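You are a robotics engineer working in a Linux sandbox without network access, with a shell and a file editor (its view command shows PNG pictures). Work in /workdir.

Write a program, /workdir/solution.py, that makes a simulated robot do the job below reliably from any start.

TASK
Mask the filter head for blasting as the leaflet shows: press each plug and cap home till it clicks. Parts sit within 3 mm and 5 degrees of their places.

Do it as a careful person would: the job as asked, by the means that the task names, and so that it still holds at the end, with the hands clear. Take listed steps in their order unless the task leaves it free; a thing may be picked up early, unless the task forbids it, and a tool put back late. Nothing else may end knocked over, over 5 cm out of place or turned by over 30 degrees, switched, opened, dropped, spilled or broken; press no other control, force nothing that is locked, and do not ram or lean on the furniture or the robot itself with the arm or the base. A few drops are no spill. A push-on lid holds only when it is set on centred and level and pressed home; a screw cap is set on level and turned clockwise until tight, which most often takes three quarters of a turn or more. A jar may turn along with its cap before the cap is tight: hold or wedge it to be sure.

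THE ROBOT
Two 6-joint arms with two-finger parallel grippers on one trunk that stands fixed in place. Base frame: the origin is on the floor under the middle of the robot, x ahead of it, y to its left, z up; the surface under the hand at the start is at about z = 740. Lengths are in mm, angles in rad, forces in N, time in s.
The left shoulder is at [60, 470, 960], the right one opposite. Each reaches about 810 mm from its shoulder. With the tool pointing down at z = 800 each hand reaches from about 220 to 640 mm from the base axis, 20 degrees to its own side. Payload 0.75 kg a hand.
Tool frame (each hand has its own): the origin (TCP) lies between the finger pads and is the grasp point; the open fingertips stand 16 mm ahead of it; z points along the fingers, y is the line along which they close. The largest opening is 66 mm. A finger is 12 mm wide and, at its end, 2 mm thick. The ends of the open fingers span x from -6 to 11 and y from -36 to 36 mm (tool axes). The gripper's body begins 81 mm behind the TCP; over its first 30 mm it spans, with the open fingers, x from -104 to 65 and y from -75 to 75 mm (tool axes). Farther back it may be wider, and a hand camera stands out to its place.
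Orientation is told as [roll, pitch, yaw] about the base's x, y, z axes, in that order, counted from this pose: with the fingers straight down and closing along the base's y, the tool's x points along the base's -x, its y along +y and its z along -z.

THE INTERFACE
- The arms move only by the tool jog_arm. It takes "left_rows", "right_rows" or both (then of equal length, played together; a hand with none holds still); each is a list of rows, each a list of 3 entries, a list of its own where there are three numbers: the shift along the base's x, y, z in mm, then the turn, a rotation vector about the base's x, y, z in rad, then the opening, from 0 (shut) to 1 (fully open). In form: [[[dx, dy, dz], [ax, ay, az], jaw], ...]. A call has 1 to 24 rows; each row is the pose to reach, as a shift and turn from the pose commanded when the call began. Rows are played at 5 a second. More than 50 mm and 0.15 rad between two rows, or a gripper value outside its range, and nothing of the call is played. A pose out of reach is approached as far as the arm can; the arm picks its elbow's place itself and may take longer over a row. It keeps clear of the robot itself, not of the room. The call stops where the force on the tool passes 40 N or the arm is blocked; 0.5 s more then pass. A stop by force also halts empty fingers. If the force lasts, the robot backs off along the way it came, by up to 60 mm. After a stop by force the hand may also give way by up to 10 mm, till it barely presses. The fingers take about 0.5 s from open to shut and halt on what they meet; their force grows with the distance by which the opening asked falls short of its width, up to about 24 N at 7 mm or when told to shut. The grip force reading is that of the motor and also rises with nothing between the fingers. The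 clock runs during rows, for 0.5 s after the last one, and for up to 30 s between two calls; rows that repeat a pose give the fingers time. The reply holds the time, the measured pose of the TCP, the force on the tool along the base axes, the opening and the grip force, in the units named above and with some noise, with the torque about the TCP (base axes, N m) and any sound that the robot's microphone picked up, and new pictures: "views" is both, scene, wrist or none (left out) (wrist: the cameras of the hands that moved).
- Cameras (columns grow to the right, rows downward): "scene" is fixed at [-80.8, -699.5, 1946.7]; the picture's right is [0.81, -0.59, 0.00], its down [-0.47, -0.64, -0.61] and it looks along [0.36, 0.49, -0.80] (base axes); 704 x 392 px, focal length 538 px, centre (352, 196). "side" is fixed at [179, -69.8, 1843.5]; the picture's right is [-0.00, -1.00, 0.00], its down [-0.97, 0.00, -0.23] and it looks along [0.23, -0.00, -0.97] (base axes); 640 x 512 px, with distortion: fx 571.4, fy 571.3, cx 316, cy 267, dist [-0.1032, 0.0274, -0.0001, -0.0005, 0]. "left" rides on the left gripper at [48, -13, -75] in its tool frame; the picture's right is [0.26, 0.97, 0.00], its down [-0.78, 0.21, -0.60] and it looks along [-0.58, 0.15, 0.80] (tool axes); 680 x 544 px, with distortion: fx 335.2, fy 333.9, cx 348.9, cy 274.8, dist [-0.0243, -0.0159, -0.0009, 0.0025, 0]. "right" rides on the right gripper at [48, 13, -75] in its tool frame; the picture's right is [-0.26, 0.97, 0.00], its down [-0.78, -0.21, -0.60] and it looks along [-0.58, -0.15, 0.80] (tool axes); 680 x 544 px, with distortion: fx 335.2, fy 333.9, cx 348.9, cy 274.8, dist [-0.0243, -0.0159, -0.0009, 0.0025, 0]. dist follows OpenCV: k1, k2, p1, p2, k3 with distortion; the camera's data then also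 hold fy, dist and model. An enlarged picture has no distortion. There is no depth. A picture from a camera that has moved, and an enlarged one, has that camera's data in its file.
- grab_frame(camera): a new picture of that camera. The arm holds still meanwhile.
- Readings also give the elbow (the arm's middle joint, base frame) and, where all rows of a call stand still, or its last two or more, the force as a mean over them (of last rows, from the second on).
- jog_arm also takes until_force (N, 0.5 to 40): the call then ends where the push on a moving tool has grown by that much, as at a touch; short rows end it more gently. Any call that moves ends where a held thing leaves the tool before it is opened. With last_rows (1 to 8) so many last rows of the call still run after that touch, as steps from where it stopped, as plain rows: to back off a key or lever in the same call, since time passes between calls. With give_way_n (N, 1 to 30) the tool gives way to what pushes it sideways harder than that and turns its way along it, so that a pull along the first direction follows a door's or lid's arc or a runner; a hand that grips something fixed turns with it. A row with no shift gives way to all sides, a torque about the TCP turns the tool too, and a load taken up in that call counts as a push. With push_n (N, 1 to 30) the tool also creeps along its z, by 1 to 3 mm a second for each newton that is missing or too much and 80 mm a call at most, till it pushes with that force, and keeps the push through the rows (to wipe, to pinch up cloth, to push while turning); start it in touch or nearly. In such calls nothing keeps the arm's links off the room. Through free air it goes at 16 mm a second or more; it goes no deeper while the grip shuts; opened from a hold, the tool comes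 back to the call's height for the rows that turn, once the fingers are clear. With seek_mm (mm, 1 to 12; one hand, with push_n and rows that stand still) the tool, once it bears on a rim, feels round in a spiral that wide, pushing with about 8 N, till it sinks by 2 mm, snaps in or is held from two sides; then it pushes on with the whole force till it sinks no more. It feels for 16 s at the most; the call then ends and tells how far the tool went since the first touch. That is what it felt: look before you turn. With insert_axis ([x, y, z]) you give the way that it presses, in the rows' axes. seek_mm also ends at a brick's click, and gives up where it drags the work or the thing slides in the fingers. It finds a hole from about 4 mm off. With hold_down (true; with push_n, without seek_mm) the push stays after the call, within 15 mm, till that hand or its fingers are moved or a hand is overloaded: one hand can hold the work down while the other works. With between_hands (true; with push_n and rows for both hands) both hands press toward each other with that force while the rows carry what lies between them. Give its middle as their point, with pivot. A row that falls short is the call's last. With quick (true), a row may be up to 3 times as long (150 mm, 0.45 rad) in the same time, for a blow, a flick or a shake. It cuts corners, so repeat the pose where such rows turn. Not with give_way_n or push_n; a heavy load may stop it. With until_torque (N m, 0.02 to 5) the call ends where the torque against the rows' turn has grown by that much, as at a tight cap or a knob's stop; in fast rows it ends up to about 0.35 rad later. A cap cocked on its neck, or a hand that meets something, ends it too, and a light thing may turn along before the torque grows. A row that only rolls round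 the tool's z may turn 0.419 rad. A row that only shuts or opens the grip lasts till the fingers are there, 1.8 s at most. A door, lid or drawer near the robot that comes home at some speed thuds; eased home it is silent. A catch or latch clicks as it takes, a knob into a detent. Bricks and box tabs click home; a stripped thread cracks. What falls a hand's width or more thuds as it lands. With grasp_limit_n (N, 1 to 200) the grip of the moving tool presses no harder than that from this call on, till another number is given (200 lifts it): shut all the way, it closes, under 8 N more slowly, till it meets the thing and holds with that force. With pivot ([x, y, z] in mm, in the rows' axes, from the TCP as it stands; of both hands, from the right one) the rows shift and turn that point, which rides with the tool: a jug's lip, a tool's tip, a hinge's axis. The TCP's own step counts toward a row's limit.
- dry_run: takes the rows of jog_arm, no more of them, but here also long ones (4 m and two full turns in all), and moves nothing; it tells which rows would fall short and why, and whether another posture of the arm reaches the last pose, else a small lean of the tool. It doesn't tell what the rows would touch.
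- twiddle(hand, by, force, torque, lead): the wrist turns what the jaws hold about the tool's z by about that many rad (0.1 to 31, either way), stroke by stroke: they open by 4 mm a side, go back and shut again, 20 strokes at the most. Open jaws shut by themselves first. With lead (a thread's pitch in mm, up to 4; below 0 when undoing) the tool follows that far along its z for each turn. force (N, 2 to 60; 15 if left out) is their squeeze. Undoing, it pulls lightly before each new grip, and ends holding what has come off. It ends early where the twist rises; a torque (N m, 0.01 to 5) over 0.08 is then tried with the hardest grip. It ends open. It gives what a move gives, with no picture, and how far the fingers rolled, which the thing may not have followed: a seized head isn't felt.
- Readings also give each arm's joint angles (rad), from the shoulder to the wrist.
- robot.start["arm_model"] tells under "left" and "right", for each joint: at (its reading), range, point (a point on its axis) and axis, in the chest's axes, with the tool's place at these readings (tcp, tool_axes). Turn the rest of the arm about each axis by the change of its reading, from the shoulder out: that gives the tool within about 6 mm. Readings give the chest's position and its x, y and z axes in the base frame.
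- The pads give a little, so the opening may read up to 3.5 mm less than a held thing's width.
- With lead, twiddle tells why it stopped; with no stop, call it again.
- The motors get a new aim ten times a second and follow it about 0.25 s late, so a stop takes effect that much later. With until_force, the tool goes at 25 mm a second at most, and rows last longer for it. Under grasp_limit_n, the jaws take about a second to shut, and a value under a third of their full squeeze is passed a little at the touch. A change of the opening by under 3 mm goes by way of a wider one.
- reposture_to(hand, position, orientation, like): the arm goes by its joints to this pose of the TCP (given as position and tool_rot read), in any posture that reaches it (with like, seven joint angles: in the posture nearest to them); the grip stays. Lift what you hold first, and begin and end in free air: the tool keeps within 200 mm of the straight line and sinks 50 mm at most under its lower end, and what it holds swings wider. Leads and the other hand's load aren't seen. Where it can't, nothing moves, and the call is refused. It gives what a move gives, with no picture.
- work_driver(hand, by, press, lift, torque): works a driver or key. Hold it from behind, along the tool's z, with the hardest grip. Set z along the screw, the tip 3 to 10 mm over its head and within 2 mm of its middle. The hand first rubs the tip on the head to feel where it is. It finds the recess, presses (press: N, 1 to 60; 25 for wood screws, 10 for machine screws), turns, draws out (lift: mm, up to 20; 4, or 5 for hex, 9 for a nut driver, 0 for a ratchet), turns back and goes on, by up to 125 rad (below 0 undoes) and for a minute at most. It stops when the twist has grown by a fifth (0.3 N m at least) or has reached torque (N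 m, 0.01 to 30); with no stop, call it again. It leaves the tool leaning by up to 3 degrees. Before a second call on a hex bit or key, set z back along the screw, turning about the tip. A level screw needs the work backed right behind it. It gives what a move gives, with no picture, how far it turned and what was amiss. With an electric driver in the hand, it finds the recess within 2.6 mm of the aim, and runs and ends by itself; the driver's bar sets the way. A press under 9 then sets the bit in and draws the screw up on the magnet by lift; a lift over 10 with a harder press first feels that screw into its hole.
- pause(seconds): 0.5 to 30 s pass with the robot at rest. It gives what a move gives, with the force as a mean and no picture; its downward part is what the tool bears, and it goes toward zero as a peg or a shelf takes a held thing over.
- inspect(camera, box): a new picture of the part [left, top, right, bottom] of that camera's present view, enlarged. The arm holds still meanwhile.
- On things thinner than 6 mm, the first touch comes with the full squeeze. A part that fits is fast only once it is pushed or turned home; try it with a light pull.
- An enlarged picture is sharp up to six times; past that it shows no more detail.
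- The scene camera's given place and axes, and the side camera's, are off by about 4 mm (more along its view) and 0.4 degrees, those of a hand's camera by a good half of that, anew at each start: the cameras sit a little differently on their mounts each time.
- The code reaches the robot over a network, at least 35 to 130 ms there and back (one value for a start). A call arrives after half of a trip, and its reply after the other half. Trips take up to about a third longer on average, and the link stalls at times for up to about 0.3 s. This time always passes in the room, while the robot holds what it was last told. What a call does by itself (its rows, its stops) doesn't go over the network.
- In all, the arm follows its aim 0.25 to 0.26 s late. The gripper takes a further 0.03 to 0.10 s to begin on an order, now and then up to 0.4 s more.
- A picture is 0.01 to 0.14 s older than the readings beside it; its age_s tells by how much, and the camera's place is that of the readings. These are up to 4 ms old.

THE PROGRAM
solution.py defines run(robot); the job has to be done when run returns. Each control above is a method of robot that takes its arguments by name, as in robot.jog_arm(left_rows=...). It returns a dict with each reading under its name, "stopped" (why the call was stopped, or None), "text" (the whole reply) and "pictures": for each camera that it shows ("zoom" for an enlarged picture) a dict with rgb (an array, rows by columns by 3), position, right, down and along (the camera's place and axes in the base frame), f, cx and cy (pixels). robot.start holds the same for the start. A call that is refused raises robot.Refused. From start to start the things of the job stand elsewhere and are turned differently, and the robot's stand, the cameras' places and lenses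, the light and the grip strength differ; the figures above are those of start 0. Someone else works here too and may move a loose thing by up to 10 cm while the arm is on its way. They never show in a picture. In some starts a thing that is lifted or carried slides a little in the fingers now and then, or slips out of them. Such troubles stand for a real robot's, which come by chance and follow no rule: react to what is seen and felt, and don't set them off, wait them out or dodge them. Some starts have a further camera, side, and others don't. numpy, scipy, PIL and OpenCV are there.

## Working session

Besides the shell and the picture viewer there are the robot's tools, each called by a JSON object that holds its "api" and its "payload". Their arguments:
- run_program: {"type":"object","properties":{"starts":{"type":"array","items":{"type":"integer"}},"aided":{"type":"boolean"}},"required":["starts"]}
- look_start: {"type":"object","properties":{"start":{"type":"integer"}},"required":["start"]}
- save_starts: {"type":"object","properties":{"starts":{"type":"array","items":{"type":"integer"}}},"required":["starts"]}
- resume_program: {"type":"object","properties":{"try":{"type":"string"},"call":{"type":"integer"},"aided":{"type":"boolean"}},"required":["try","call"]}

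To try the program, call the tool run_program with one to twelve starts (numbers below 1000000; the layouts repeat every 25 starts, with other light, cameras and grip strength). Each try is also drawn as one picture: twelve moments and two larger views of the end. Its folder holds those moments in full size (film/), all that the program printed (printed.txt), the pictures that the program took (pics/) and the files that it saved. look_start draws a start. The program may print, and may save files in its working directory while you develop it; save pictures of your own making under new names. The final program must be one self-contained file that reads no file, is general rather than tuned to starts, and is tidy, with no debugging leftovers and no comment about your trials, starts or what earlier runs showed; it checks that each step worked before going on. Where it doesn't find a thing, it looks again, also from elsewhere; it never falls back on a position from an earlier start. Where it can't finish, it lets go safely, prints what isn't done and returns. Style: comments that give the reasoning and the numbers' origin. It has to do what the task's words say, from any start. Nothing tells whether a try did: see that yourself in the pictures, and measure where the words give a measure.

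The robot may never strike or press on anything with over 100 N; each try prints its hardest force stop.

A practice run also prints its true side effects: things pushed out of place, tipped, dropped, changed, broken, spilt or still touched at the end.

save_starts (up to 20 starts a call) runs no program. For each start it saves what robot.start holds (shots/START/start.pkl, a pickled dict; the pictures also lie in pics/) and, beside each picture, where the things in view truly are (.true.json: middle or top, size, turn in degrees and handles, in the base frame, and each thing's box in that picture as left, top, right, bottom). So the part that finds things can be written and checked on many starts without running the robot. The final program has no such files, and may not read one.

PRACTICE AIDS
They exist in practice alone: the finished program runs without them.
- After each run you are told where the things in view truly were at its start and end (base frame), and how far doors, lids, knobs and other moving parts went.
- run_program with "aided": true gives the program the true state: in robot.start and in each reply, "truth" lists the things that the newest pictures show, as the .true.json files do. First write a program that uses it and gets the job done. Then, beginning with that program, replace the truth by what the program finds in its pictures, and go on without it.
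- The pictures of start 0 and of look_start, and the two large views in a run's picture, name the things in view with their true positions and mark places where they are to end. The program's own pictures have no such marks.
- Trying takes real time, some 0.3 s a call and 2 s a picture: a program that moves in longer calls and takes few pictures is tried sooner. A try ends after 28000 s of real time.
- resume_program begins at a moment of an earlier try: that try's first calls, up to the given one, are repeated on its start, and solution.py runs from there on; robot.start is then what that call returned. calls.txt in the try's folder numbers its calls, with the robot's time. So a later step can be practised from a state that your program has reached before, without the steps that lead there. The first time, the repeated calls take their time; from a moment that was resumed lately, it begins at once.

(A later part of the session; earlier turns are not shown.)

```bash
cd /workdir && cat src/p2_vision.py
```

```text
# ---------------------------------------------------------------- pictures

def disc(radius):
    return cv2.getStructuringElement(cv2.MORPH_ELLIPSE, (2 * radius + 1,) * 2)


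def grown(mask, radius):
    return cv2.dilate(mask.astype(np.uint8), disc(radius)) > 0


def sample(image, uv):
    uv = uv.astype(np.float32)
    return cv2.remap(image, uv[..., 0], uv[..., 1], cv2.INTER_LINEAR,
                     borderMode=cv2.BORDER_REPLICATE)


def directions(image, faint):
    """The way to the brighter side at each pixel, of length 1 on any clear edge."""
    slope = np.dstack([cv2.Sobel(image, cv2.CV_32F, 1, 0), cv2.Sobel(image, cv2.CV_32F, 0, 1)]) / 8
    return slope / np.sqrt((slope ** 2).sum(2, keepdims=True) + np.float32(faint ** 2))


class Picture:
    """An undistorted, white-balanced picture and its camera's pose."""

    def __init__(self, data):
        self.lens = np.array([[data["f"], 0, data["cx"]],
                              [0, data.get("fy", data["f"]), data["cy"]], [0, 0, 1.0]])
        u, _, v = np.linalg.svd(np.column_stack([data["right"], data["down"], data["along"]]))
        self.pose = frame(data["position"], u @ v)
        rgb = np.asarray(data["rgb"], np.float32)
        self.size = np.array(rgb.shape[1::-1])
        shown = np.pad(np.ones(self.size[::-1] - 2, np.float32), 1)
        if "dist" in data:
            rgb, shown = (cv2.undistort(a, self.lens, np.array(data["dist"], float))
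                          for a in (rgb, shown))
        self.hidden = grown(shown < 0.99, 2)  # where an edge tells nothing
        rgb = cv2.GaussianBlur(rgb, (0, 0), 0.7)
        # Bench, head and wall are grey, so the tint of the duller pixels is the camera's.
        some = rgb[::4, ::4].reshape(-1, 3)
        some = some[(some.min(1) > 50) & (some.max(1) < 245) & (some.min(1) > 0.72 * some.max(1))]
        if len(some) > 200:
            rgb /= np.median(some / some.mean(1, keepdims=True), 0)
        self.grey = rgb.mean(2) / 255
        hue, saturation, value = cv2.split(cv2.cvtColor(rgb / 255, cv2.COLOR_RGB2HSV))
        self.hue = (hue + 60) % 360 - 60
        self.chroma = saturation * value
        self.coloured = (saturation > 0.3) & (self.chroma > 0.06)  # grey things stay under 0.22

    @property
    def eye(self):
        return self.pose[:3, 3]

    def depth(self, points):
        return (points - self.eye) @ self.pose[:3, 2]

    def pixels(self, points):
        c = (points - self.eye) @ self.pose[:3, :3]
        return c[..., :2] / np.maximum(c[..., 2:], 1.0) * self.lens.diagonal()[:2] + self.lens[:2, 2]

    def ray(self, uv):
        return unit(self.pose[:3, :3] @ inv(self.lens) @ [uv[0], uv[1], 1.0])

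    def on_level(self, uv, z):
        ray = self.ray(uv)
        return self.eye + ray * (z - self.eye[2]) / min(ray[2], -0.02)

    def shows(self, uv):
        u, v = np.clip(np.round(uv), 0, self.size - 1).astype(int).T
        return ~self.hidden[v, u]

    def cover(self, pieces):
        """The pixels covered by convex bodies, each given by its corners."""
        mask = np.zeros(self.grey.shape, np.uint8)
        for corners in pieces:
            if self.depth(corners).min() > 2:
                uv = np.round(self.pixels(corners) * 8).astype(np.int32)
                cv2.fillConvexPoly(mask, cv2.convexHull(uv), 1, shift=3)
        return mask > 0

    def patches(self, kind):
        return self.coloured & (self.hue >= kind.hues[0]) & (self.hue < kind.hues[1])

    def silhouette(self, kind):
        """1 on parts of this kind, 0 elsewhere, graded at the rim for sub-pixel edges."""
        mask = self.patches(kind)
        chroma = self.chroma * grown(mask, 2) * (mask | ~self.coloured)
        graded = chroma / np.maximum(cv2.dilate(chroma, disc(2)), 0.06)
        return cv2.GaussianBlur(np.where(grown(~mask, 2), graded, 1).astype(np.float32), (0, 0), 0.7)


# ---------------------------------------------------------------- laying models onto edges

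def find_edges(image, uv, across, signed, reach, faint):
    """Offset in pixels from each point to the likeliest edge, and how clear that is."""
    steps = np.arange(-reach - 1, reach + 1.01, 0.5 if reach < 8 else 1.0)
    line = uv[:, None] + steps[:, None] * across[:, None]
    along = across[:, None, ::-1] * [1, -1]
    profile = sum(sample(image, line + k * along) for k in (-1.5, 0, 1.5)) / 3
    slope = np.gradient(profile, steps, axis=1)
    slope = np.where(signed[:, None], np.maximum(slope, 0), abs(slope))
    before, here, after = slope[:, :-2], slope[:, 1:-1], slope[:, 2:]
    merit = ((here > before) & (here >= after)) * np.sqrt(here) * np.exp(-(steps[1:-1] / reach) ** 2)
    best = np.arange(len(uv)), merit.argmax(1)
    fine = 0.5 * (before - after)[best] / np.minimum((before - 2 * here + after)[best], -1e-9)
    clear = here[best] ** 2 * (merit[best] > 0)
    offset = steps[1:-1][best[1]] + np.clip(fine, -1, 1) * (steps[1] - steps[0])
    return offset, clear / (clear + faint ** 2)


@dataclass
class Fit:
    pose: np.ndarray
    hits: float = 0.0  # how many of the model's points lie on an edge
    share: float = 0.0  # the same, as a share of those in view


def align(pic, image, edges, pose, reaches, spread, faint, guess=None, near=1.0):
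    """Move `pose` until the model's edges lie on the image's (robust Gauss-Newton).

    edges(eye) gives the points, tangents and signedness of the edges seen from `eye`,
    in the model's frame; walking along a tangent, the brighter side is on the left.
    `spread` (mm, rad) is how far the pose may be from `guess`; `reaches` are the
    search widths in pixels, round by round.
    """
    guess = pose if guess is None else guess
    prior = np.repeat(np.asarray(spread, float), 3) ** -2
    fit = Fit(pose)
    for reach in reaches:
        points, tangents, signed = edges(place(inv(pose), pic.eye))
        points = place(pose, points)
        seen = (pic.depth(points) > 10) & pic.shows(pic.pixels(points))
        if seen.sum() < 12:
            return Fit(pose)
        points, signed = points[seen], signed[seen]
        # The plane through the eye and an edge: only motion along its normal shows.
        normals = np.cross(tangents[seen] @ pose[:3, :3].T, points - pic.eye)
        normals /= np.maximum(norm(normals @ pic.pose[:3, :2], axis=1, keepdims=True), 1e-9)
        offset, clear = find_edges(image, pic.pixels(points), normals @ pic.pose[:3, :2],
                                   signed, reach, faint)
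        gain = normals * (pic.lens[0, 0] / pic.depth(points))[:, None]
        rows = np.hstack([gain, np.cross(points - pose[:3, 3], gain)])
        astray = np.r_[pose[:3, 3] - guess[:3, 3], turn_of(pose[:3, :3] @ guess[:3, :3].T)]
        step, noise = np.zeros(6), max(1.0, 0.3 * reach)
        for scale in (1.0, 0.6, 0.4, 0.3, 0.3):
            weight = clear / (1 + ((offset - rows @ step) / (scale * reach)) ** 2) ** 2 / noise ** 2
            step = np.linalg.solve(rows.T @ (weight[:, None] * rows) + np.diag(prior),
                                   rows.T @ (weight * offset) - prior * astray)
        pose = frame(pose[:3, 3] + step[:3], turn(step[3:]) @ pose[:3, :3])
        hits = float(clear @ (abs(offset - rows @ step) < near))
        fit = Fit(pose, hits, hits / len(points))
    return fit


def finger_edges(opening):
    """The open fingers' outline near their tips, as the hand's camera sees it."""
    points, tangents = [], []
    for side in (1, -1):
        tip = finger(opening, side, 0)
        corners = [finger(opening, side, 40)[0], *tip[:3], finger(opening, side, 30)[2]]
        for a, b, count in zip(corners, corners[1:], (20, 8, 1, 20)):
            points += list(np.linspace(a, b, count + 2)[1:-1])
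            tangents += [side * (b - a)] * count
    return lambda eye: (np.array(points), np.array(tangents), np.ones(len(points), bool))


# ---------------------------------------------------------------- seeing the head

PLATE_OUTLINE = rounded_rectangle(*PLATE[:3], step=5)


def head_edges(eye):
    """The head's edges that can be seen from `eye`."""
    found, posts = [], []

    def add(points, outward, brighter, keep=None):
        """brighter: 1 inside the edge, -1 outside, 0 either (on bright metal)."""
        keep = slice(None) if keep is None else keep
        tangents = np.cross(UP, outward) * (brighter or 1)
        found.append((points[keep], tangents[keep], np.full(len(points), brighter != 0)[keep]))

    def circle(xy, radius, z, brighter, front=False):
        outward = ring(4 * int(np.clip(radius, 6, 14)))
        points = np.array([*xy, z]) + radius * outward
        add(points, outward, brighter, ((eye - points) * outward).sum(1) > 0 if front else None)

    def post(xy, radius, top, brighter):
        circle(xy, radius, top, brighter)
        circle(xy, radius, PLATE[3], -1, front=True)
        posts.append((xy, radius, top))

    for kind in (BLUE, GREEN, ORANGE):
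        for xy in kind.seats:
            circle(xy, kind.port[0], PORT_TOP, -1)
            post(xy, kind.port[1], PORT_TOP, 1)
    post((0, 0), 26, 26, 0)  # the spigot's collar, then its face and its bore
    circle((0, 0), 17.2, SPIGOT_TOP, 0)
    circle((0, 0), 11.9, SPIGOT_TOP, -1)
    posts.append(((0, 0), 19, SPIGOT_TOP - 2))
    for xy in RED.seats:
        post(xy, 9, 25, 0)  # a stud's washer, then its tip
        circle(xy, 2.9, STUD_TOP, 1)
        posts.append((xy, 3.6, STUD_TOP - 1))
    # The plate's edge has a 1 mm chamfer: its lower line shows where it faces the eye.
    outline, outward = PLATE_OUTLINE
    points = outline + UP * (PLATE[3] - 1) - 0.2 * outward
    away = ((eye - points) * (outward + UP)).sum(1) < 0
    add(points + away[:, None] * (UP - outward), outward, 1)

    points, tangents, signed = (np.concatenate(a) for a in zip(*found))
    sight, seen = eye - points, np.ones(len(points), bool)
    for xy, radius, top in posts:
        to_post, below = xy - points[:, :2], np.maximum(top - points[:, 2], 0) / sight[:, 2]
        t = np.clip((to_post * sight[:, :2]).sum(1) / (sight[:, :2] ** 2).sum(1), 0, below)
        seen &= (below <= 0) | (norm(to_post - t[:, None] * sight[:, :2], axis=1) > radius - 0.02)
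    return points[seen], tangents[seen], signed[seen]


def follow_head(pic, pose, reaches=(10, 10, 7, 5, 3, 2, 2)):
    """Fit the head from a pose that is right within a few pixels."""
    hidden = pic.hidden
    pic.hidden = hidden | grown(pic.coloured, 3)  # parts hide what lies behind them
    fit = align(pic, pic.grey, head_edges, pose, reaches, (30, 0.2), faint=0.008)
    pic.hidden = hidden
    return fit


def search_head(pic, pose, around, reach=110):
    """Fit the head from a rough pose: slide its edges over the picture, then refine.

    It is also tried a little nearer, farther and turned about the point `around`.
    """
    shrink, margin = 3, reach // 3
    field = directions(pic.grey, 0.008) * ~(pic.hidden | grown(pic.coloured, 3))[..., None]
    field = cv2.GaussianBlur(field, (0, 0), 3.5)[::shrink, ::shrink]
    field = np.pad(field, ((2 * margin,) * 2, (2 * margin,) * 2, (0, 0)))
    sight, tries = unit(around - pic.eye), []
    for nearer in (-0.12, -0.06, 0, 0.06, 0.12):
        for yaw in (-0.14, -0.07, 0, 0.07, 0.14):
            pivot = around + sight * nearer * min(norm(around - pic.eye), 200)
            trial = frame(pivot, turn(UP * yaw)) @ frame(-around) @ pose
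            points, tangents, signed = head_edges(place(inv(trial), pic.eye))
            points = place(trial, points)
            across = unit(np.cross(tangents @ trial[:3, :3].T, points - pic.eye) @ pic.pose[:3, :2])
            stamp = np.zeros(field[2 * margin:, 2 * margin:].shape, np.float32)
            u, v = np.round(pic.pixels(points) / shrink).astype(int).T + margin
            keep = signed & (u >= 0) & (v >= 0) & (u < stamp.shape[1]) & (v < stamp.shape[0])
            stamp[v[keep], u[keep]] = across[keep]
            _, score, _, at = cv2.minMaxLoc(cv2.matchTemplate(field, stamp, cv2.TM_CCORR))
            uv = pic.pixels(pivot)
            swing = between(pic.ray(uv), pic.ray(uv + shrink * (np.array(at) - margin)))
            tries.append((score, shifted(trial, (swing - np.eye(3)) @ (pivot - pic.eye))))
    tries.sort(key=lambda t: -t[0])
    fits = [follow_head(pic, trial, (16, 16, 12, 10, 8, 6, 4, 3, 2, 2)) for _, trial in tries[:5]]
    return max(fits, key=lambda fit: fit.hits)


# ---------------------------------------------------------------- seeing a part

RING = ring(48)


def pieces_of(kind):
    return [np.vstack([RING * r + UP * z for z, r in piece]) for piece in kind.profile]


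def part_edges(kind):
    """A part's outline: the hulls of its pieces, less what lies inside another piece."""
    pieces, spacing = pieces_of(kind), (kind.height + 2 * kind.radius) / 70

    def edges(eye):
        view = between(UP, UP * kind.height / 2 - eye)

        def flat(points):
            c = (points - eye) @ view
            return (norm(eye) * c[:, :2] / c[:, 2:]).astype(np.float32)

        hulls = [piece[cv2.convexHull(flat(piece), returnPoints=False)[::-1, 0]] for piece in pieces]
        points, tangents = [], []
        for hull in hulls:
            sides = np.roll(hull, -1, 0) - hull
            lengths = norm(np.roll(flat(hull), -1, 0) - flat(hull), axis=1)
            ends = np.cumsum(lengths)
            s = np.arange(spacing / 2, ends[-1], spacing)
            i = np.minimum(np.searchsorted(ends, s), len(ends) - 1)
            mine = hull[i] + sides[i] * (1 - (ends[i] - s) / lengths[i])[:, None]
            free = np.ones(len(mine), bool)
            for other in (flat(h) for h in hulls if h is not hull):
                outward = unit((np.roll(other, -1, 0) - other)[:, ::-1] * [-1, 1])
                free &= (flat(mine) @ outward.T - (other * outward).sum(1)).max(1) > 0.15
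            points.append(mine[free])
            tangents.append(sides[i][free])
        points = np.vstack(points)
        return points, np.vstack(tangents), np.ones(len(points), bool)

    return edges


def follow_part(pic, kind, poses, spread, reach=4.0):
    """The best fit of a part's outline, from each of `poses`, `reach` mm off at most."""
    image, edges, fits = pic.silhouette(kind), part_edges(kind), []
    for pose in poses:
        scale = pic.lens[0, 0] / max(pic.depth(pose[:3, 3]), 40)  # pixels per mm
        reaches = np.maximum(scale * np.r_[reach * np.array([1, 1, 0.7, 0.5]), 1.4, 1, 0.7, 0.7], 2)
        # The knobs' flutes are 0.5 mm deep, so an outline is good to half of that.
        fits.append(align(pic, image, edges, pose, reaches, spread, 0.08, near=max(0.8, 0.3 * scale)))
    return max(fits, key=lambda fit: fit.hits * fit.share)
```

```bash
cd /workdir && cat src/p3_arm.py && cat exp_err.py
```

```text
# ---------------------------------------------------------------- the arms
# Link lengths are those of robot.start["arm_model"]. Joints are listed as waist,
# shoulder, elbow, forearm roll, wrist pitch, wrist roll, with the right arm's signs.

UPPER_ARM, CRANK, FOREARM, HAND = 305.85, 0.196, 300.0, 200.0
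# Measured in free air: how far friction keeps each joint from its aim.
FRICTION = np.array([2, 12, 8, 2, 3, 6]) * 1e-3
FULL_OPENING = 66.0


class Stopped(Exception):
    """A move ended early."""


def about(axis, a):
    """Turns by the angles `a` about the y (1) or z (2) axis."""
    i, j = (axis + 1) % 3, (axis + 2) % 3
    m = np.zeros(np.shape(a) + (3, 3))
    m[..., axis, axis] = 1
    m[..., i, i] = m[..., j, j] = np.cos(a)
    m[..., j, i], m[..., i, j] = np.sin(a), -np.sin(a)
    return m


def leaning(heading, lean):
    """Axes of a tool that points down and ahead along `heading`, its camera underneath."""
    return about(2, heading) @ about(1, -lean) @ DOWN


class Arm:
    """One arm, its gripper and its camera. Poses given to it are true poses."""

    def __init__(self, robot, side):
        self.robot, self.side, self.reply = robot, side, robot.start
        self.mirror = -1 if side == "left" else 1
        model = robot.start["arm_model"][side]
        self.shoulder = np.add(robot.start["chest position"], model["point"][1])
        self.limits = np.delete(np.array(model["range"]), 2, 0).T
        self.opening = FULL_OPENING
        self.drop, self.skew = 0.0, np.eye(3)  # the readings' errors in height and direction
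        self.aim = self.tool(self.joints(self.read) - self.sag(self.read))
        self.mount = inv(self.read) @ Picture(robot.start["pictures"][side]).pose

    # -- kinematics

    def joints(self, pose):
        """Joint angles, elbow up, for one pose or many; a straight elbow if out of reach."""
        wrist = pose[..., :3, 3] - HAND * pose[..., :3, 2] - self.shoulder
        waist = np.arctan2(wrist[..., 1], wrist[..., 0])
        cos = ((wrist ** 2).sum(-1) - UPPER_ARM ** 2 - FOREARM ** 2) / (2 * UPPER_ARM * FOREARM)
        bend = np.arccos(np.clip(cos, -1, 1))
        pitch = (np.arctan2(norm(wrist[..., :2], axis=-1), wrist[..., 2])
                 - np.arctan2(FOREARM * np.sin(bend), UPPER_ARM + FOREARM * np.cos(bend)))
        m = np.swapaxes(about(2, waist) @ about(1, pitch + bend), -1, -2) @ pose[..., :3, :3]
        return np.stack([waist, pitch - CRANK, bend + CRANK, np.arctan2(m[..., 1, 2], m[..., 0, 2]),
                         np.arccos(np.clip(m[..., 2, 2], -1, 1)),
                         np.arctan2(m[..., 2, 1], -m[..., 2, 0])], -1)

    def tool(self, q):
        upper = about(2, q[0]) @ about(1, q[1] + CRANK)
        fore = about(2, q[0]) @ about(1, q[1] + q[2])
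        axes = fore @ about(2, q[3]) @ about(1, q[4]) @ about(2, q[5])
        return frame(self.shoulder + (UPPER_ARM * upper + FOREARM * fore + HAND * axes)[:, 2], axes)

    def sag(self, pose):
        """How far the arm's weight bends each joint beyond its aim (measured)."""
        return np.array([0, 0.043 * norm((pose[:3, 3] - self.shoulder)[:2]), 7, 0, 2, 0]) * 1e-3

    # -- readings

    @property
    def read(self):
        axes = Rotation.from_euler("xyz", self.reply[self.side + "_tool_rot"]).as_matrix()
        return frame(self.reply[self.side + "_position"], axes @ DOWN)

    @property
    def pose(self):
        return shifted(self.read, -UP * self.drop) @ frame(axes=self.skew)

    def as_read(self, pose):
        return frame(UP * self.drop) @ pose @ frame(axes=self.skew.T)

    @property
    def width(self):
        return self.reply[self.side + "_gripper_width"]

    def level_by(self, seen):
        """Correct the readings by a thing that stands upright on the bench; give its pose."""
        in_tool, axes = inv(self.pose) @ seen, self.pose[:3, :3]
        self.skew = self.read[:3, :3].T @ between(seen[:3, 2], UP) @ axes
        self.drop += (self.pose @ in_tool)[2, 3] - BENCH
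        return self.pose @ in_tool

    # -- moving

    def play(self, aims, **options):
        """Send the motors through these joint angles, five a second."""
        for first in range(0, len(aims), 24):
            poses = [self.tool(q) for q in aims[first:first + 24]]
            rows = [[(p[:3, 3] - self.aim[:3, 3]).tolist(), turn_of(p @ inv(self.aim)).tolist(),
                     self.opening / FULL_OPENING] for p in poses]
            self.reply = self.robot.jog_arm(**{self.side + "_rows": rows}, **options)
            self.aim = poses[-1]
            if self.reply["stopped"]:
                self.aim = self.read  # a stop makes the measured pose the commanded one
                raise Stopped(self.reply["stopped"])

    def unfold(self, pose):
        """Go to a pose by the joints; that also tells exactly what is commanded."""
        q = self.joints(pose) * [self.mirror, 1, 1, self.mirror, 1, self.mirror]
        self.reply = self.robot.reposture_to(
            hand=self.side, position=pose[:3, 3].tolist(), like=np.insert(q, 2, 0).tolist(),
            orientation=Rotation.from_matrix(pose[:3, :3] @ DOWN).as_euler("xyz").tolist())
        self.aim = self.read if self.reply["stopped"] else pose

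    def line(self, start, end, step):
        """Poses on the way: the fingertips keep their height, the wrist goes straight."""
        roll = (self.joints(end) - self.joints(start)) @ [-1, 0, 0, 0, 0, 1]
        swing = turn_of(end[:3, :3] @ about(2, -roll) @ start[:3, :3].T)
        count = int(max(norm(end[:3, 3] - start[:3, 3]) / step, (norm(swing) + abs(roll)) / 0.1)) + 1
        poses = []
        for t in np.arange(1, count + 1) / count:
            axes = turn(t * swing) @ start[:3, :3] @ about(2, t * roll)
            mixed = (1 - t) * start + t * end
            poses.append(frame(mixed[:3, 3] + HAND * (axes[:, 2] - mixed[:3, 2]) * [1, 1, 0], axes))
        return poses

    def go(self, *poses, step=25.0):
        """Move through the poses, aiming ahead by the sag and the friction."""
        way = [self.read]
        for pose in poses:
            way += self.line(way[-1], self.as_read(pose), step)
        q = self.joints(np.array(way))
        self.play([b - self.sag(p) + FRICTION * np.tanh((b - a) / 0.005)
                   for a, b, p in zip(q, q[1:], way[1:])])

    def grip(self, opening, **options):
        self.opening = float(np.clip(opening, 0, FULL_OPENING))
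        self.play([self.joints(self.aim)] * 2, **options)

    # -- looking

    def look(self, at=None):
        """A picture of the hand's camera; enlarged on the points `at`, if given."""
        if at is None:
            self.play([self.joints(self.aim)], views="wrist")
            pic = Picture(self.reply["pictures"][self.side])
        else:
            data = self.robot.start["pictures"][self.side]
            c = place(inv(self.pose @ self.mount), at)
            uv = c[:, :2] / c[:, 2:] * data["f"] + [data["cx"], data["cy"]]
            reply = self.robot.inspect(camera=self.side, box=box_round(uv, data))
            pic = Picture(reply["pictures"]["zoom"])
        pic.pose = self.pose @ self.mount
        pic.hidden |= self.fingers_in(pic)
        return pic

    def fingers_in(self, pic):
        """The pixels that the fingers hide: their wedges and their bulky roots."""
        pieces = []
        for side in (1, -1):
            root = [[x, side * (self.width / 2 + y), z] for y in (4, 30)
                    for x, z in ((-25, -45), (32, -48), (36, -55), (36, -68), (-25, -68))]
            pieces += [np.vstack([finger(self.width, side, b) for b in (0, 62)]), root]
        mask = pic.cover([place(self.pose, piece) for piece in pieces])
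        return grown(mask, round(0.012 * pic.lens[0, 0]))

    def find_mount(self, data):
        """Find where the camera truly sits, from the open fingers in its picture."""
        pic = Picture(data)
        pic.pose = self.mount
        image = np.minimum(pic.grey, 0.33)  # only the black fingers' own edges remain
        fit = max((align(pic, image, finger_edges(FULL_OPENING), frame(start), (14, 10, 6, 4, 2, 2),
                         (3, 0.002), 0.01, guess=np.eye(4)) for start in [0 * UP, *3 * ring(6)]),
                  key=lambda fit: fit.hits)
        if fit.share > 0.55:
            self.mount = inv(fit.pose) @ self.mount
        return fit.share > 0.55


def box_round(uv, data):
    """The box round these pixels, kept inside the camera's picture."""
    size = np.array(np.shape(data["rgb"])[1::-1])
    low = np.clip(uv.min(0), 0, size - 40)
    return [int(v) for v in (*low, *np.clip(uv.max(0), low + 40, size))]


import pickle
np.set_printoptions(precision=2,suppress=True,linewidth=200)
def truth_head(robot):
    t=[t for t in robot.start['truth'] if t['name']=='filter head'][0]
    return frame([*t['centre'][:2],740],turn(UP*t['yaw']*DEG))
def run(robot):
    arms=[Arm(robot,s) for s in('left','right')];H=truth_head(robot);log=[]
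    park={a:frame([300,a.shoulder[1],1000],leaning(0,10*DEG)) for a in arms}
    for a in arms: a.find_mount(robot.start['pictures'][a.side]); a.unfold(park[a])
    for a in arms:
        d=H[:3,3]-a.shoulder;az=np.arctan2(d[1],d[0])
        for off,lean,z,daz in[(0,25,900,0),(0,40,850,0),(0,10,900,0),(35,30,860,-8),(-35,30,860,8),(0,25,830,6),(0,25,830,-6),(70,10,880,-5),(-70,10,880,5)]:
            R=leaning(az+off*DEG,lean*DEG);u=about(2,az+daz*DEG)[:,0];r=min(norm(d[:2]),575+200*R[:,2]@u-(200*R[:,2]@np.cross(UP,u))**2/1100)
            a.go(frame([*(a.shoulder+u*r)[:2],z],R));pic=a.look();f=search_head(pic,H,place(H,UP*35))
            true=H@inv(f.pose)@a.read;log.append((a.side,a.read,true,f.share,f.hits,a.shoulder))
            cv2.imwrite('m_%s_%d.jpg'%(a.side,len(log)),(pic.grey*255*(1-.0*pic.hidden))[...,None]+pic.hidden[...,None]*[0,0,60])
        a.go(shifted(a.pose,UP*60),park[a])
    pickle.dump(log,open('out.pkl','wb'))
```

```bash
cd /workdir && ls runs | tail -8 && ls runs/011_start* | head -30 && cat mont.py && cat an9.py
```

```text
009_start0
010_start13
010_start17
010_start22
010_start24
011_start13
011_start17
011_start24
runs/011_start13:
calls.txt
film
film.png
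m_left_1.jpg
m_left_2.jpg
m_left_3.jpg
m_left_4.jpg
m_left_5.jpg
m_left_6.jpg
m_left_7.jpg
m_left_8.jpg
m_left_9.jpg
m_right_10.jpg
m_right_11.jpg
m_right_12.jpg
m_right_13.jpg
m_right_14.jpg
m_right_15.jpg
m_right_16.jpg
m_right_17.jpg
m_right_18.jpg
out.pkl
pics
printed.txt
solution.py

runs/011_start17:
calls.txt
film
import sys, cv2, numpy as np
def mont(files,out,cols=3,w=640,h=512):
    ims=[]
    for f in files:
        im=cv2.imread(f) if isinstance(f,str) else f
        s=min(w/im.shape[1],h/im.shape[0]); im=cv2.resize(im,None,fx=s,fy=s,interpolation=cv2.INTER_AREA if s<1 else cv2.INTER_CUBIC)[:h,:w]
        c=np.zeros((h,w,3),np.uint8); c[:im.shape[0],:im.shape[1]]=im
        if isinstance(f,str): cv2.putText(c,f.split('/')[-1],(3,14),0,0.45,(0,255,255),1)
        ims.append(c)
    while len(ims)%cols: ims.append(np.zeros((h,w,3),np.uint8))
    cv2.imwrite(out,np.vstack([np.hstack(ims[i:i+cols]) for i in range(0,len(ims),cols)]))
if __name__=='__main__':
    w=int(sys.argv[3]); mont(sys.argv[4:],sys.argv[1],int(sys.argv[2]),w,int(w*.8))
import pickle,glob,sys
exec(''.join(open(f).read() for f in sorted(glob.glob('src/p[123]*.py'))))
np.set_printoptions(precision=1,suppress=True,linewidth=200)
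from scipy.optimize import least_squares
for fn in sorted(glob.glob('runs/*/out.pkl'))[-int(sys.argv[1]):]:
    log=pickle.load(open(fn,'rb'))
    for s in('left','right'):
        L=[l for l in log if l[0]==s and l[3]>.6]
        if len(L)<4: print(fn,s,[round(l[3],2) for l in log if l[0]==s]);continue
        a=Arm.__new__(Arm);a.shoulder=L[0][5]
        dp=np.array([l[2][:3,3]-l[1][:3,3] for l in L]);et=np.array([turn_of(inv(l[1])@l[2]) for l in L])/DEG
        def res(x): 
            o=[]
            for l in L: T=a.tool(a.joints(l[1])+x);o+=[*(T[:3,3]-l[2][:3,3]),*(turn_of(T@inv(l[2]))/DEG*2)]
            return np.r_[o,x*10]
        r=least_squares(res,np.zeros(6));e=r.fun[:-6].reshape(-1,6)
        print(fn[5:-8],s[0],len(L),'share%.2f'%min(l[3] for l in L),'dp',dp.mean(0),dp.std(0),'Etool',et.mean(0),et.std(0),'dq',r.x/DEG,'res',e.std(0)/[1,1,1,2,2,2])
```

```bash
cd /workdir && cat shots/0/pics/*side*.true.json | head -c 3500; ls shots/0 shots/0/pics
```

```text
{"time_s": 0.0, "things": [{"name": "filter head", "centre": [455.0, -17.0, 761.0], "size": [244.0, 156.0, 43.0], "yaw": 171.0, "tilt": 0, "foot_top_z": [740.0, 783.0], "box": [240, 198, 336, 326]}, {"name": "yellow spigot cap", "centre": [586.0, -255.0, 750.0], "size": [47.0, 47.0, 21.0], "yaw": 173.0, "tilt": 0, "foot_top_z": [740.0, 761.0], "box": [395, 187, 420, 212]}, {"name": "blue masking plug", "centre": [548.0, 365.0, 756.0], "size": [35.0, 35.0, 32.0], "yaw": 63.0, "tilt": 0, "foot_top_z": [740.0, 772.0], "box": [94, 209, 111, 226]}, {"name": "blue masking plug", "centre": [360.0, 178.0, 756.0], "size": [35.0, 35.0, 32.0], "yaw": -175.0, "tilt": 0, "foot_top_z": [740.0, 772.0], "box": [180, 304, 197, 318]}, {"name": "green masking plug", "centre": [377.0, 285.0, 756.0], "size": [25.0, 25.0,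 32.0], "yaw": -27.0, "tilt": 0, "foot_top_z": [740.0, 772.0]}, {"name": "green masking plug", "centre": [637.0, 336.0, 756.0], "size": [25.0, 25.0, 32.0], "yaw": -76.0, "tilt": 0, "foot_top_z": [740.0, 772.0], "box": [114, 169, 127, 182]}, {"name": "green masking plug", "centre": [673.0, 257.0, 756.0], "size": [25.0, 25.0, 32.0], "yaw": 12.0, "tilt": 0, "foot_top_z": [740.0, 772.0], "box": [152, 152, 165, 166]}, {"name": "orange masking plug", "centre": [619.0, -91.0, 756.0], "size": [19.0, 19.0, 32.0], "yaw": -23.0, "tilt": 0, "foot_top_z": [740.0, 772.0], "box": [322, 177, 331, 188]}, {"name": "orange masking plug", "centre": [670.0, 116.0, 756.0], "size": [19.0, 19.0, 32.0], "yaw": 106.0, "tilt": 0, "foot_top_z": [740.0, 772.0], "box": [221, 154, 231, 165]}, {"name": "red stud cap", "centre": [517.0, -142.0, 752.0], "size": [16.0, 16.0, 24.0], "yaw": 88.0, "tilt": 0, "foot_top_z": [740.0, 764.0], "box": [348, 226, 357, 237]}, {"name": "red stud cap", "centre": [470.0, -519.0, 752.0], "size": [16.0, 16.0, 24.0], "yaw": 52.0, "tilt": 0, "foot_top_z": [740.0, 764.0], "box": [535, 249, 546, 259]}, {"name": "red stud cap", "centre": [555.0, -418.0, 752.0], "size": [16.0, 16.0, 24.0], "yaw": -112.0, "tilt": 0, "foot_top_z": [740.0, 764.0], "box": [482, 207, 493, 219]}, {"name": "red stud cap", "centre": [417.0, -260.0, 752.0], "size": [16.0, 16.0, 24.0], "yaw": -158.0, "tilt": 0, "foot_top_z": [740.0, 764.0], "box": [409, 275, 418, 286]}, {"name": "plug block", "centre": [536.0, 232.0, 749.0], "size": [207.0, 122.0, 18.0], "yaw": -90.0, "tilt": 0, "foot_top_z": [740.0, 758.0], "box": [113, 193, 220, 254]}]}shots/0:
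pics
start.pkl

shots/0/pics:
000_left.json
000_left.png
000_left.true.json
000_right.json
000_right.png
000_right.true.json
000_scene.json
000_scene.png
000_scene.true.json
000_side.json
000_side.png
000_side.true.json
```

```bash
cd /workdir && python3 mont.py v/m1.png 3 560 runs/011_start17/m_left_1.jpg runs/011_start17/m_left_2.jpg runs/011_start17/m_left_6.jpg runs/011_start24/m_right_13.jpg runs/011_start24/m_right_15.jpg runs/011_start24/m_right_17.jpg
```

```text
(no output)
```

View /workdir/v/m1.png

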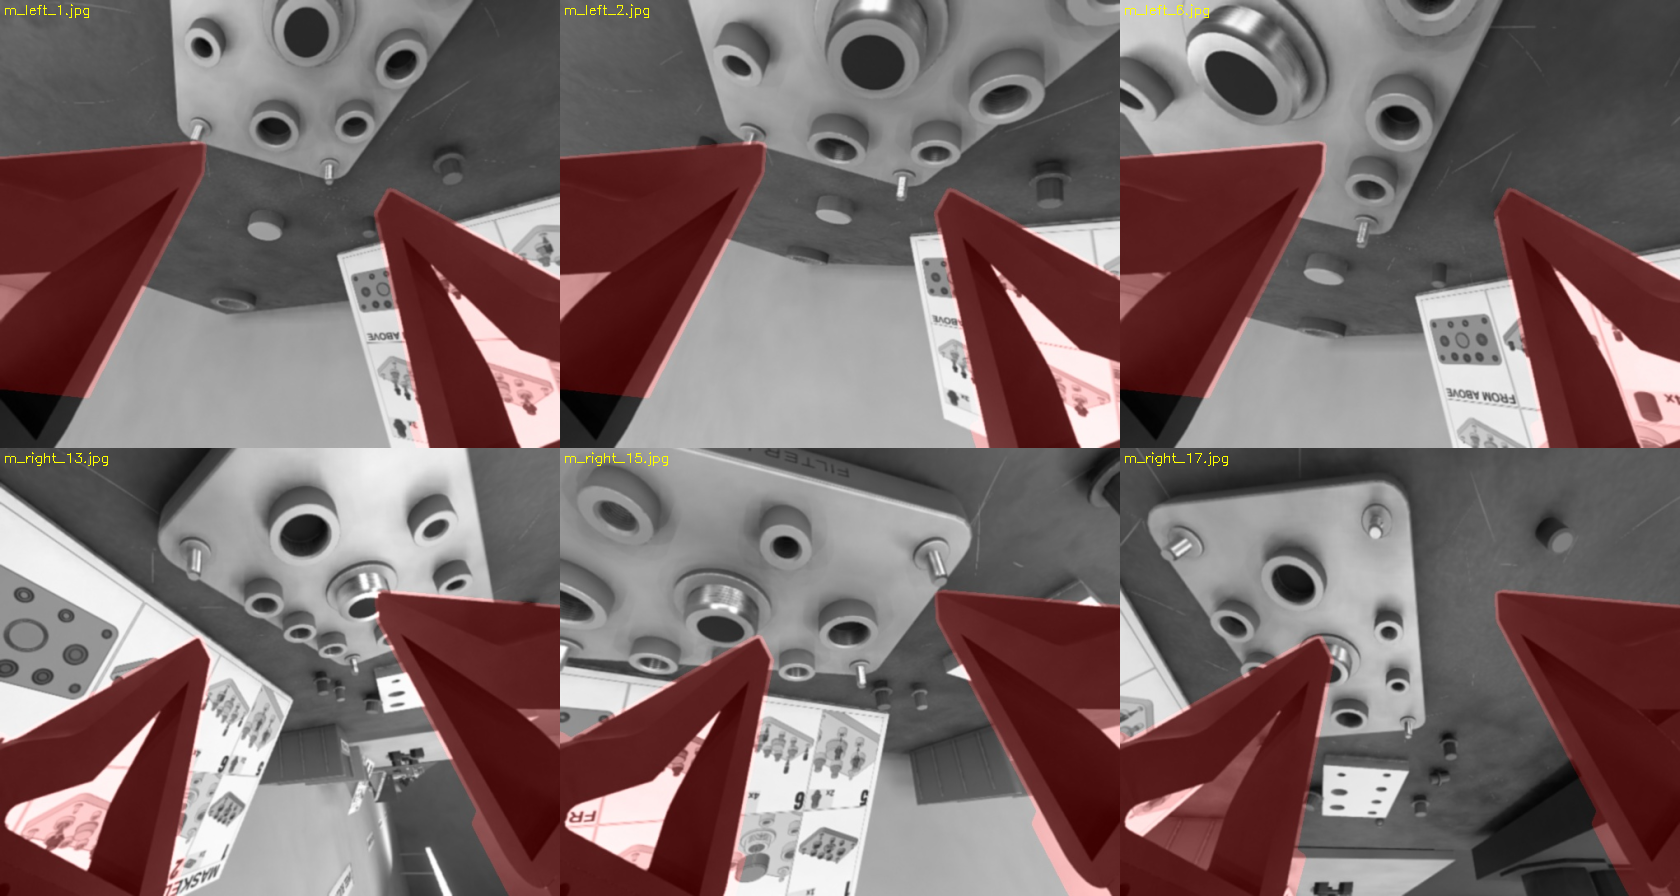

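View /workdir/start0/pics/000_scene.png

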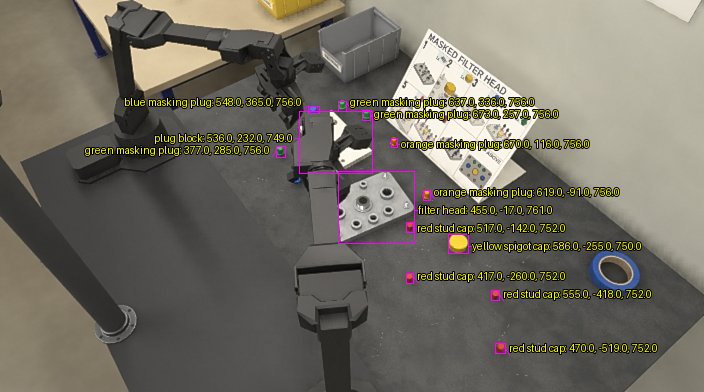

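```bash
cd /workdir && python3 an9.py 7; cat runs/011_start17/calls.txt | head -8; python3 -c "
import pickle;s=pickle.load(open('shots/0/start.pkl','rb'));print(s.keys());print(s['arm_model']['right']['range'])"
```

```text
1 2.0 s reposture_to
2 4.0 s reposture_to
3 8.7 s jog_arm
4 9.5 s jog_arm
5 11.4 s jog_arm
6 12.1 s jog_arm
7 14.5 s jog_arm
8 15.3 s jog_arm
dict_keys(['stopped', 'text', 't', 'left_position', 'left_tool_rot', 'left_ft_force', 'left_wrist_torque', 'left_gripper_width', 'left_gripper_force', 'left_joint angles', 'left_elbow', 'right_position', 'right_tool_rot', 'right_ft_force', 'right_wrist_torque', 'right_gripper_width', 'right_gripper_force', 'right_joint angles', 'right_elbow', 'chest position', 'chest axes', 'pictures', 'arm_model'])
[[-3.05433, 3.05433], [-1.81514, 1.22173], [0.0, 0.0], [0.03491, 3.10669], [-3.05433, 3.05433], [-1.8326, 2.19911], [-3.05433, 3.05433]]Traceback (most recent call last):
  File "/workdir/an9.py", line 8, in <module>
    L=[l for l in log if l[0]==s and l[3]>.6]
                                     ^^^^^^^
ValueError: The truth value of an array with more than one element is ambiguous. Use a.any() or a.all()
```

```bash
cd /workdir && python3 an9.py 3
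```

```text
runs/011_start13/out.pkl left [0.51, 0.47, 0.65, 0.71, 0.58, 0.12, 0.18, 0.18, 0.76]
runs/011_start13/out.pkl right [0.15, 0.12, 0.81, 0.15, 0.17, 0.13, 0.12, 0.21, 0.21]
011_start17 l 4 share0.67 dp [ 4.8  4.6 -2.2] [1.6 0.4 0.5] Etool [-0.8  0.8 -3.2] [1.6 1.1 0.3] dq [ 0.4  1.2 -1.9  0.7  2.3 -2.9] res [0.4 1.3 0.6 0.2 0.1 0.2]
011_start17 r 6 share0.62 dp [ 2.  -5.   1.4] [1.4 1.3 1. ] Etool [-0.4  0.6  2.3] [1.  1.  0.3] dq [-0.8 -0.1 -0.3  1.3  1.4  0.9] res [0.4 0.2 0.3 0.1 0.1 0.1]
011_start24 l 5 share0.62 dp [-2.2 -7.2 -0.1] [1.7 2.3 2.7] Etool [-1.7 -0.8  1.2] [1.5 3.  0.6] dq [-1.7 -0.3  0.8  3.9 -1.8 -1.4] res [0.4 0.8 0.8 0.3 0.2 0.2]
011_start24 r 7 share0.65 dp [-0.2  2.3  0.9] [0.7 0.8 0.9] Etool [ 0.4 -0.5 -2.2] [0.6 0.8 0.2] dq [ 0.5 -0.3  0.5 -1.1 -0.9 -1.4] res [0.2 0.2 0.2 0.  0.1 0. ]
```

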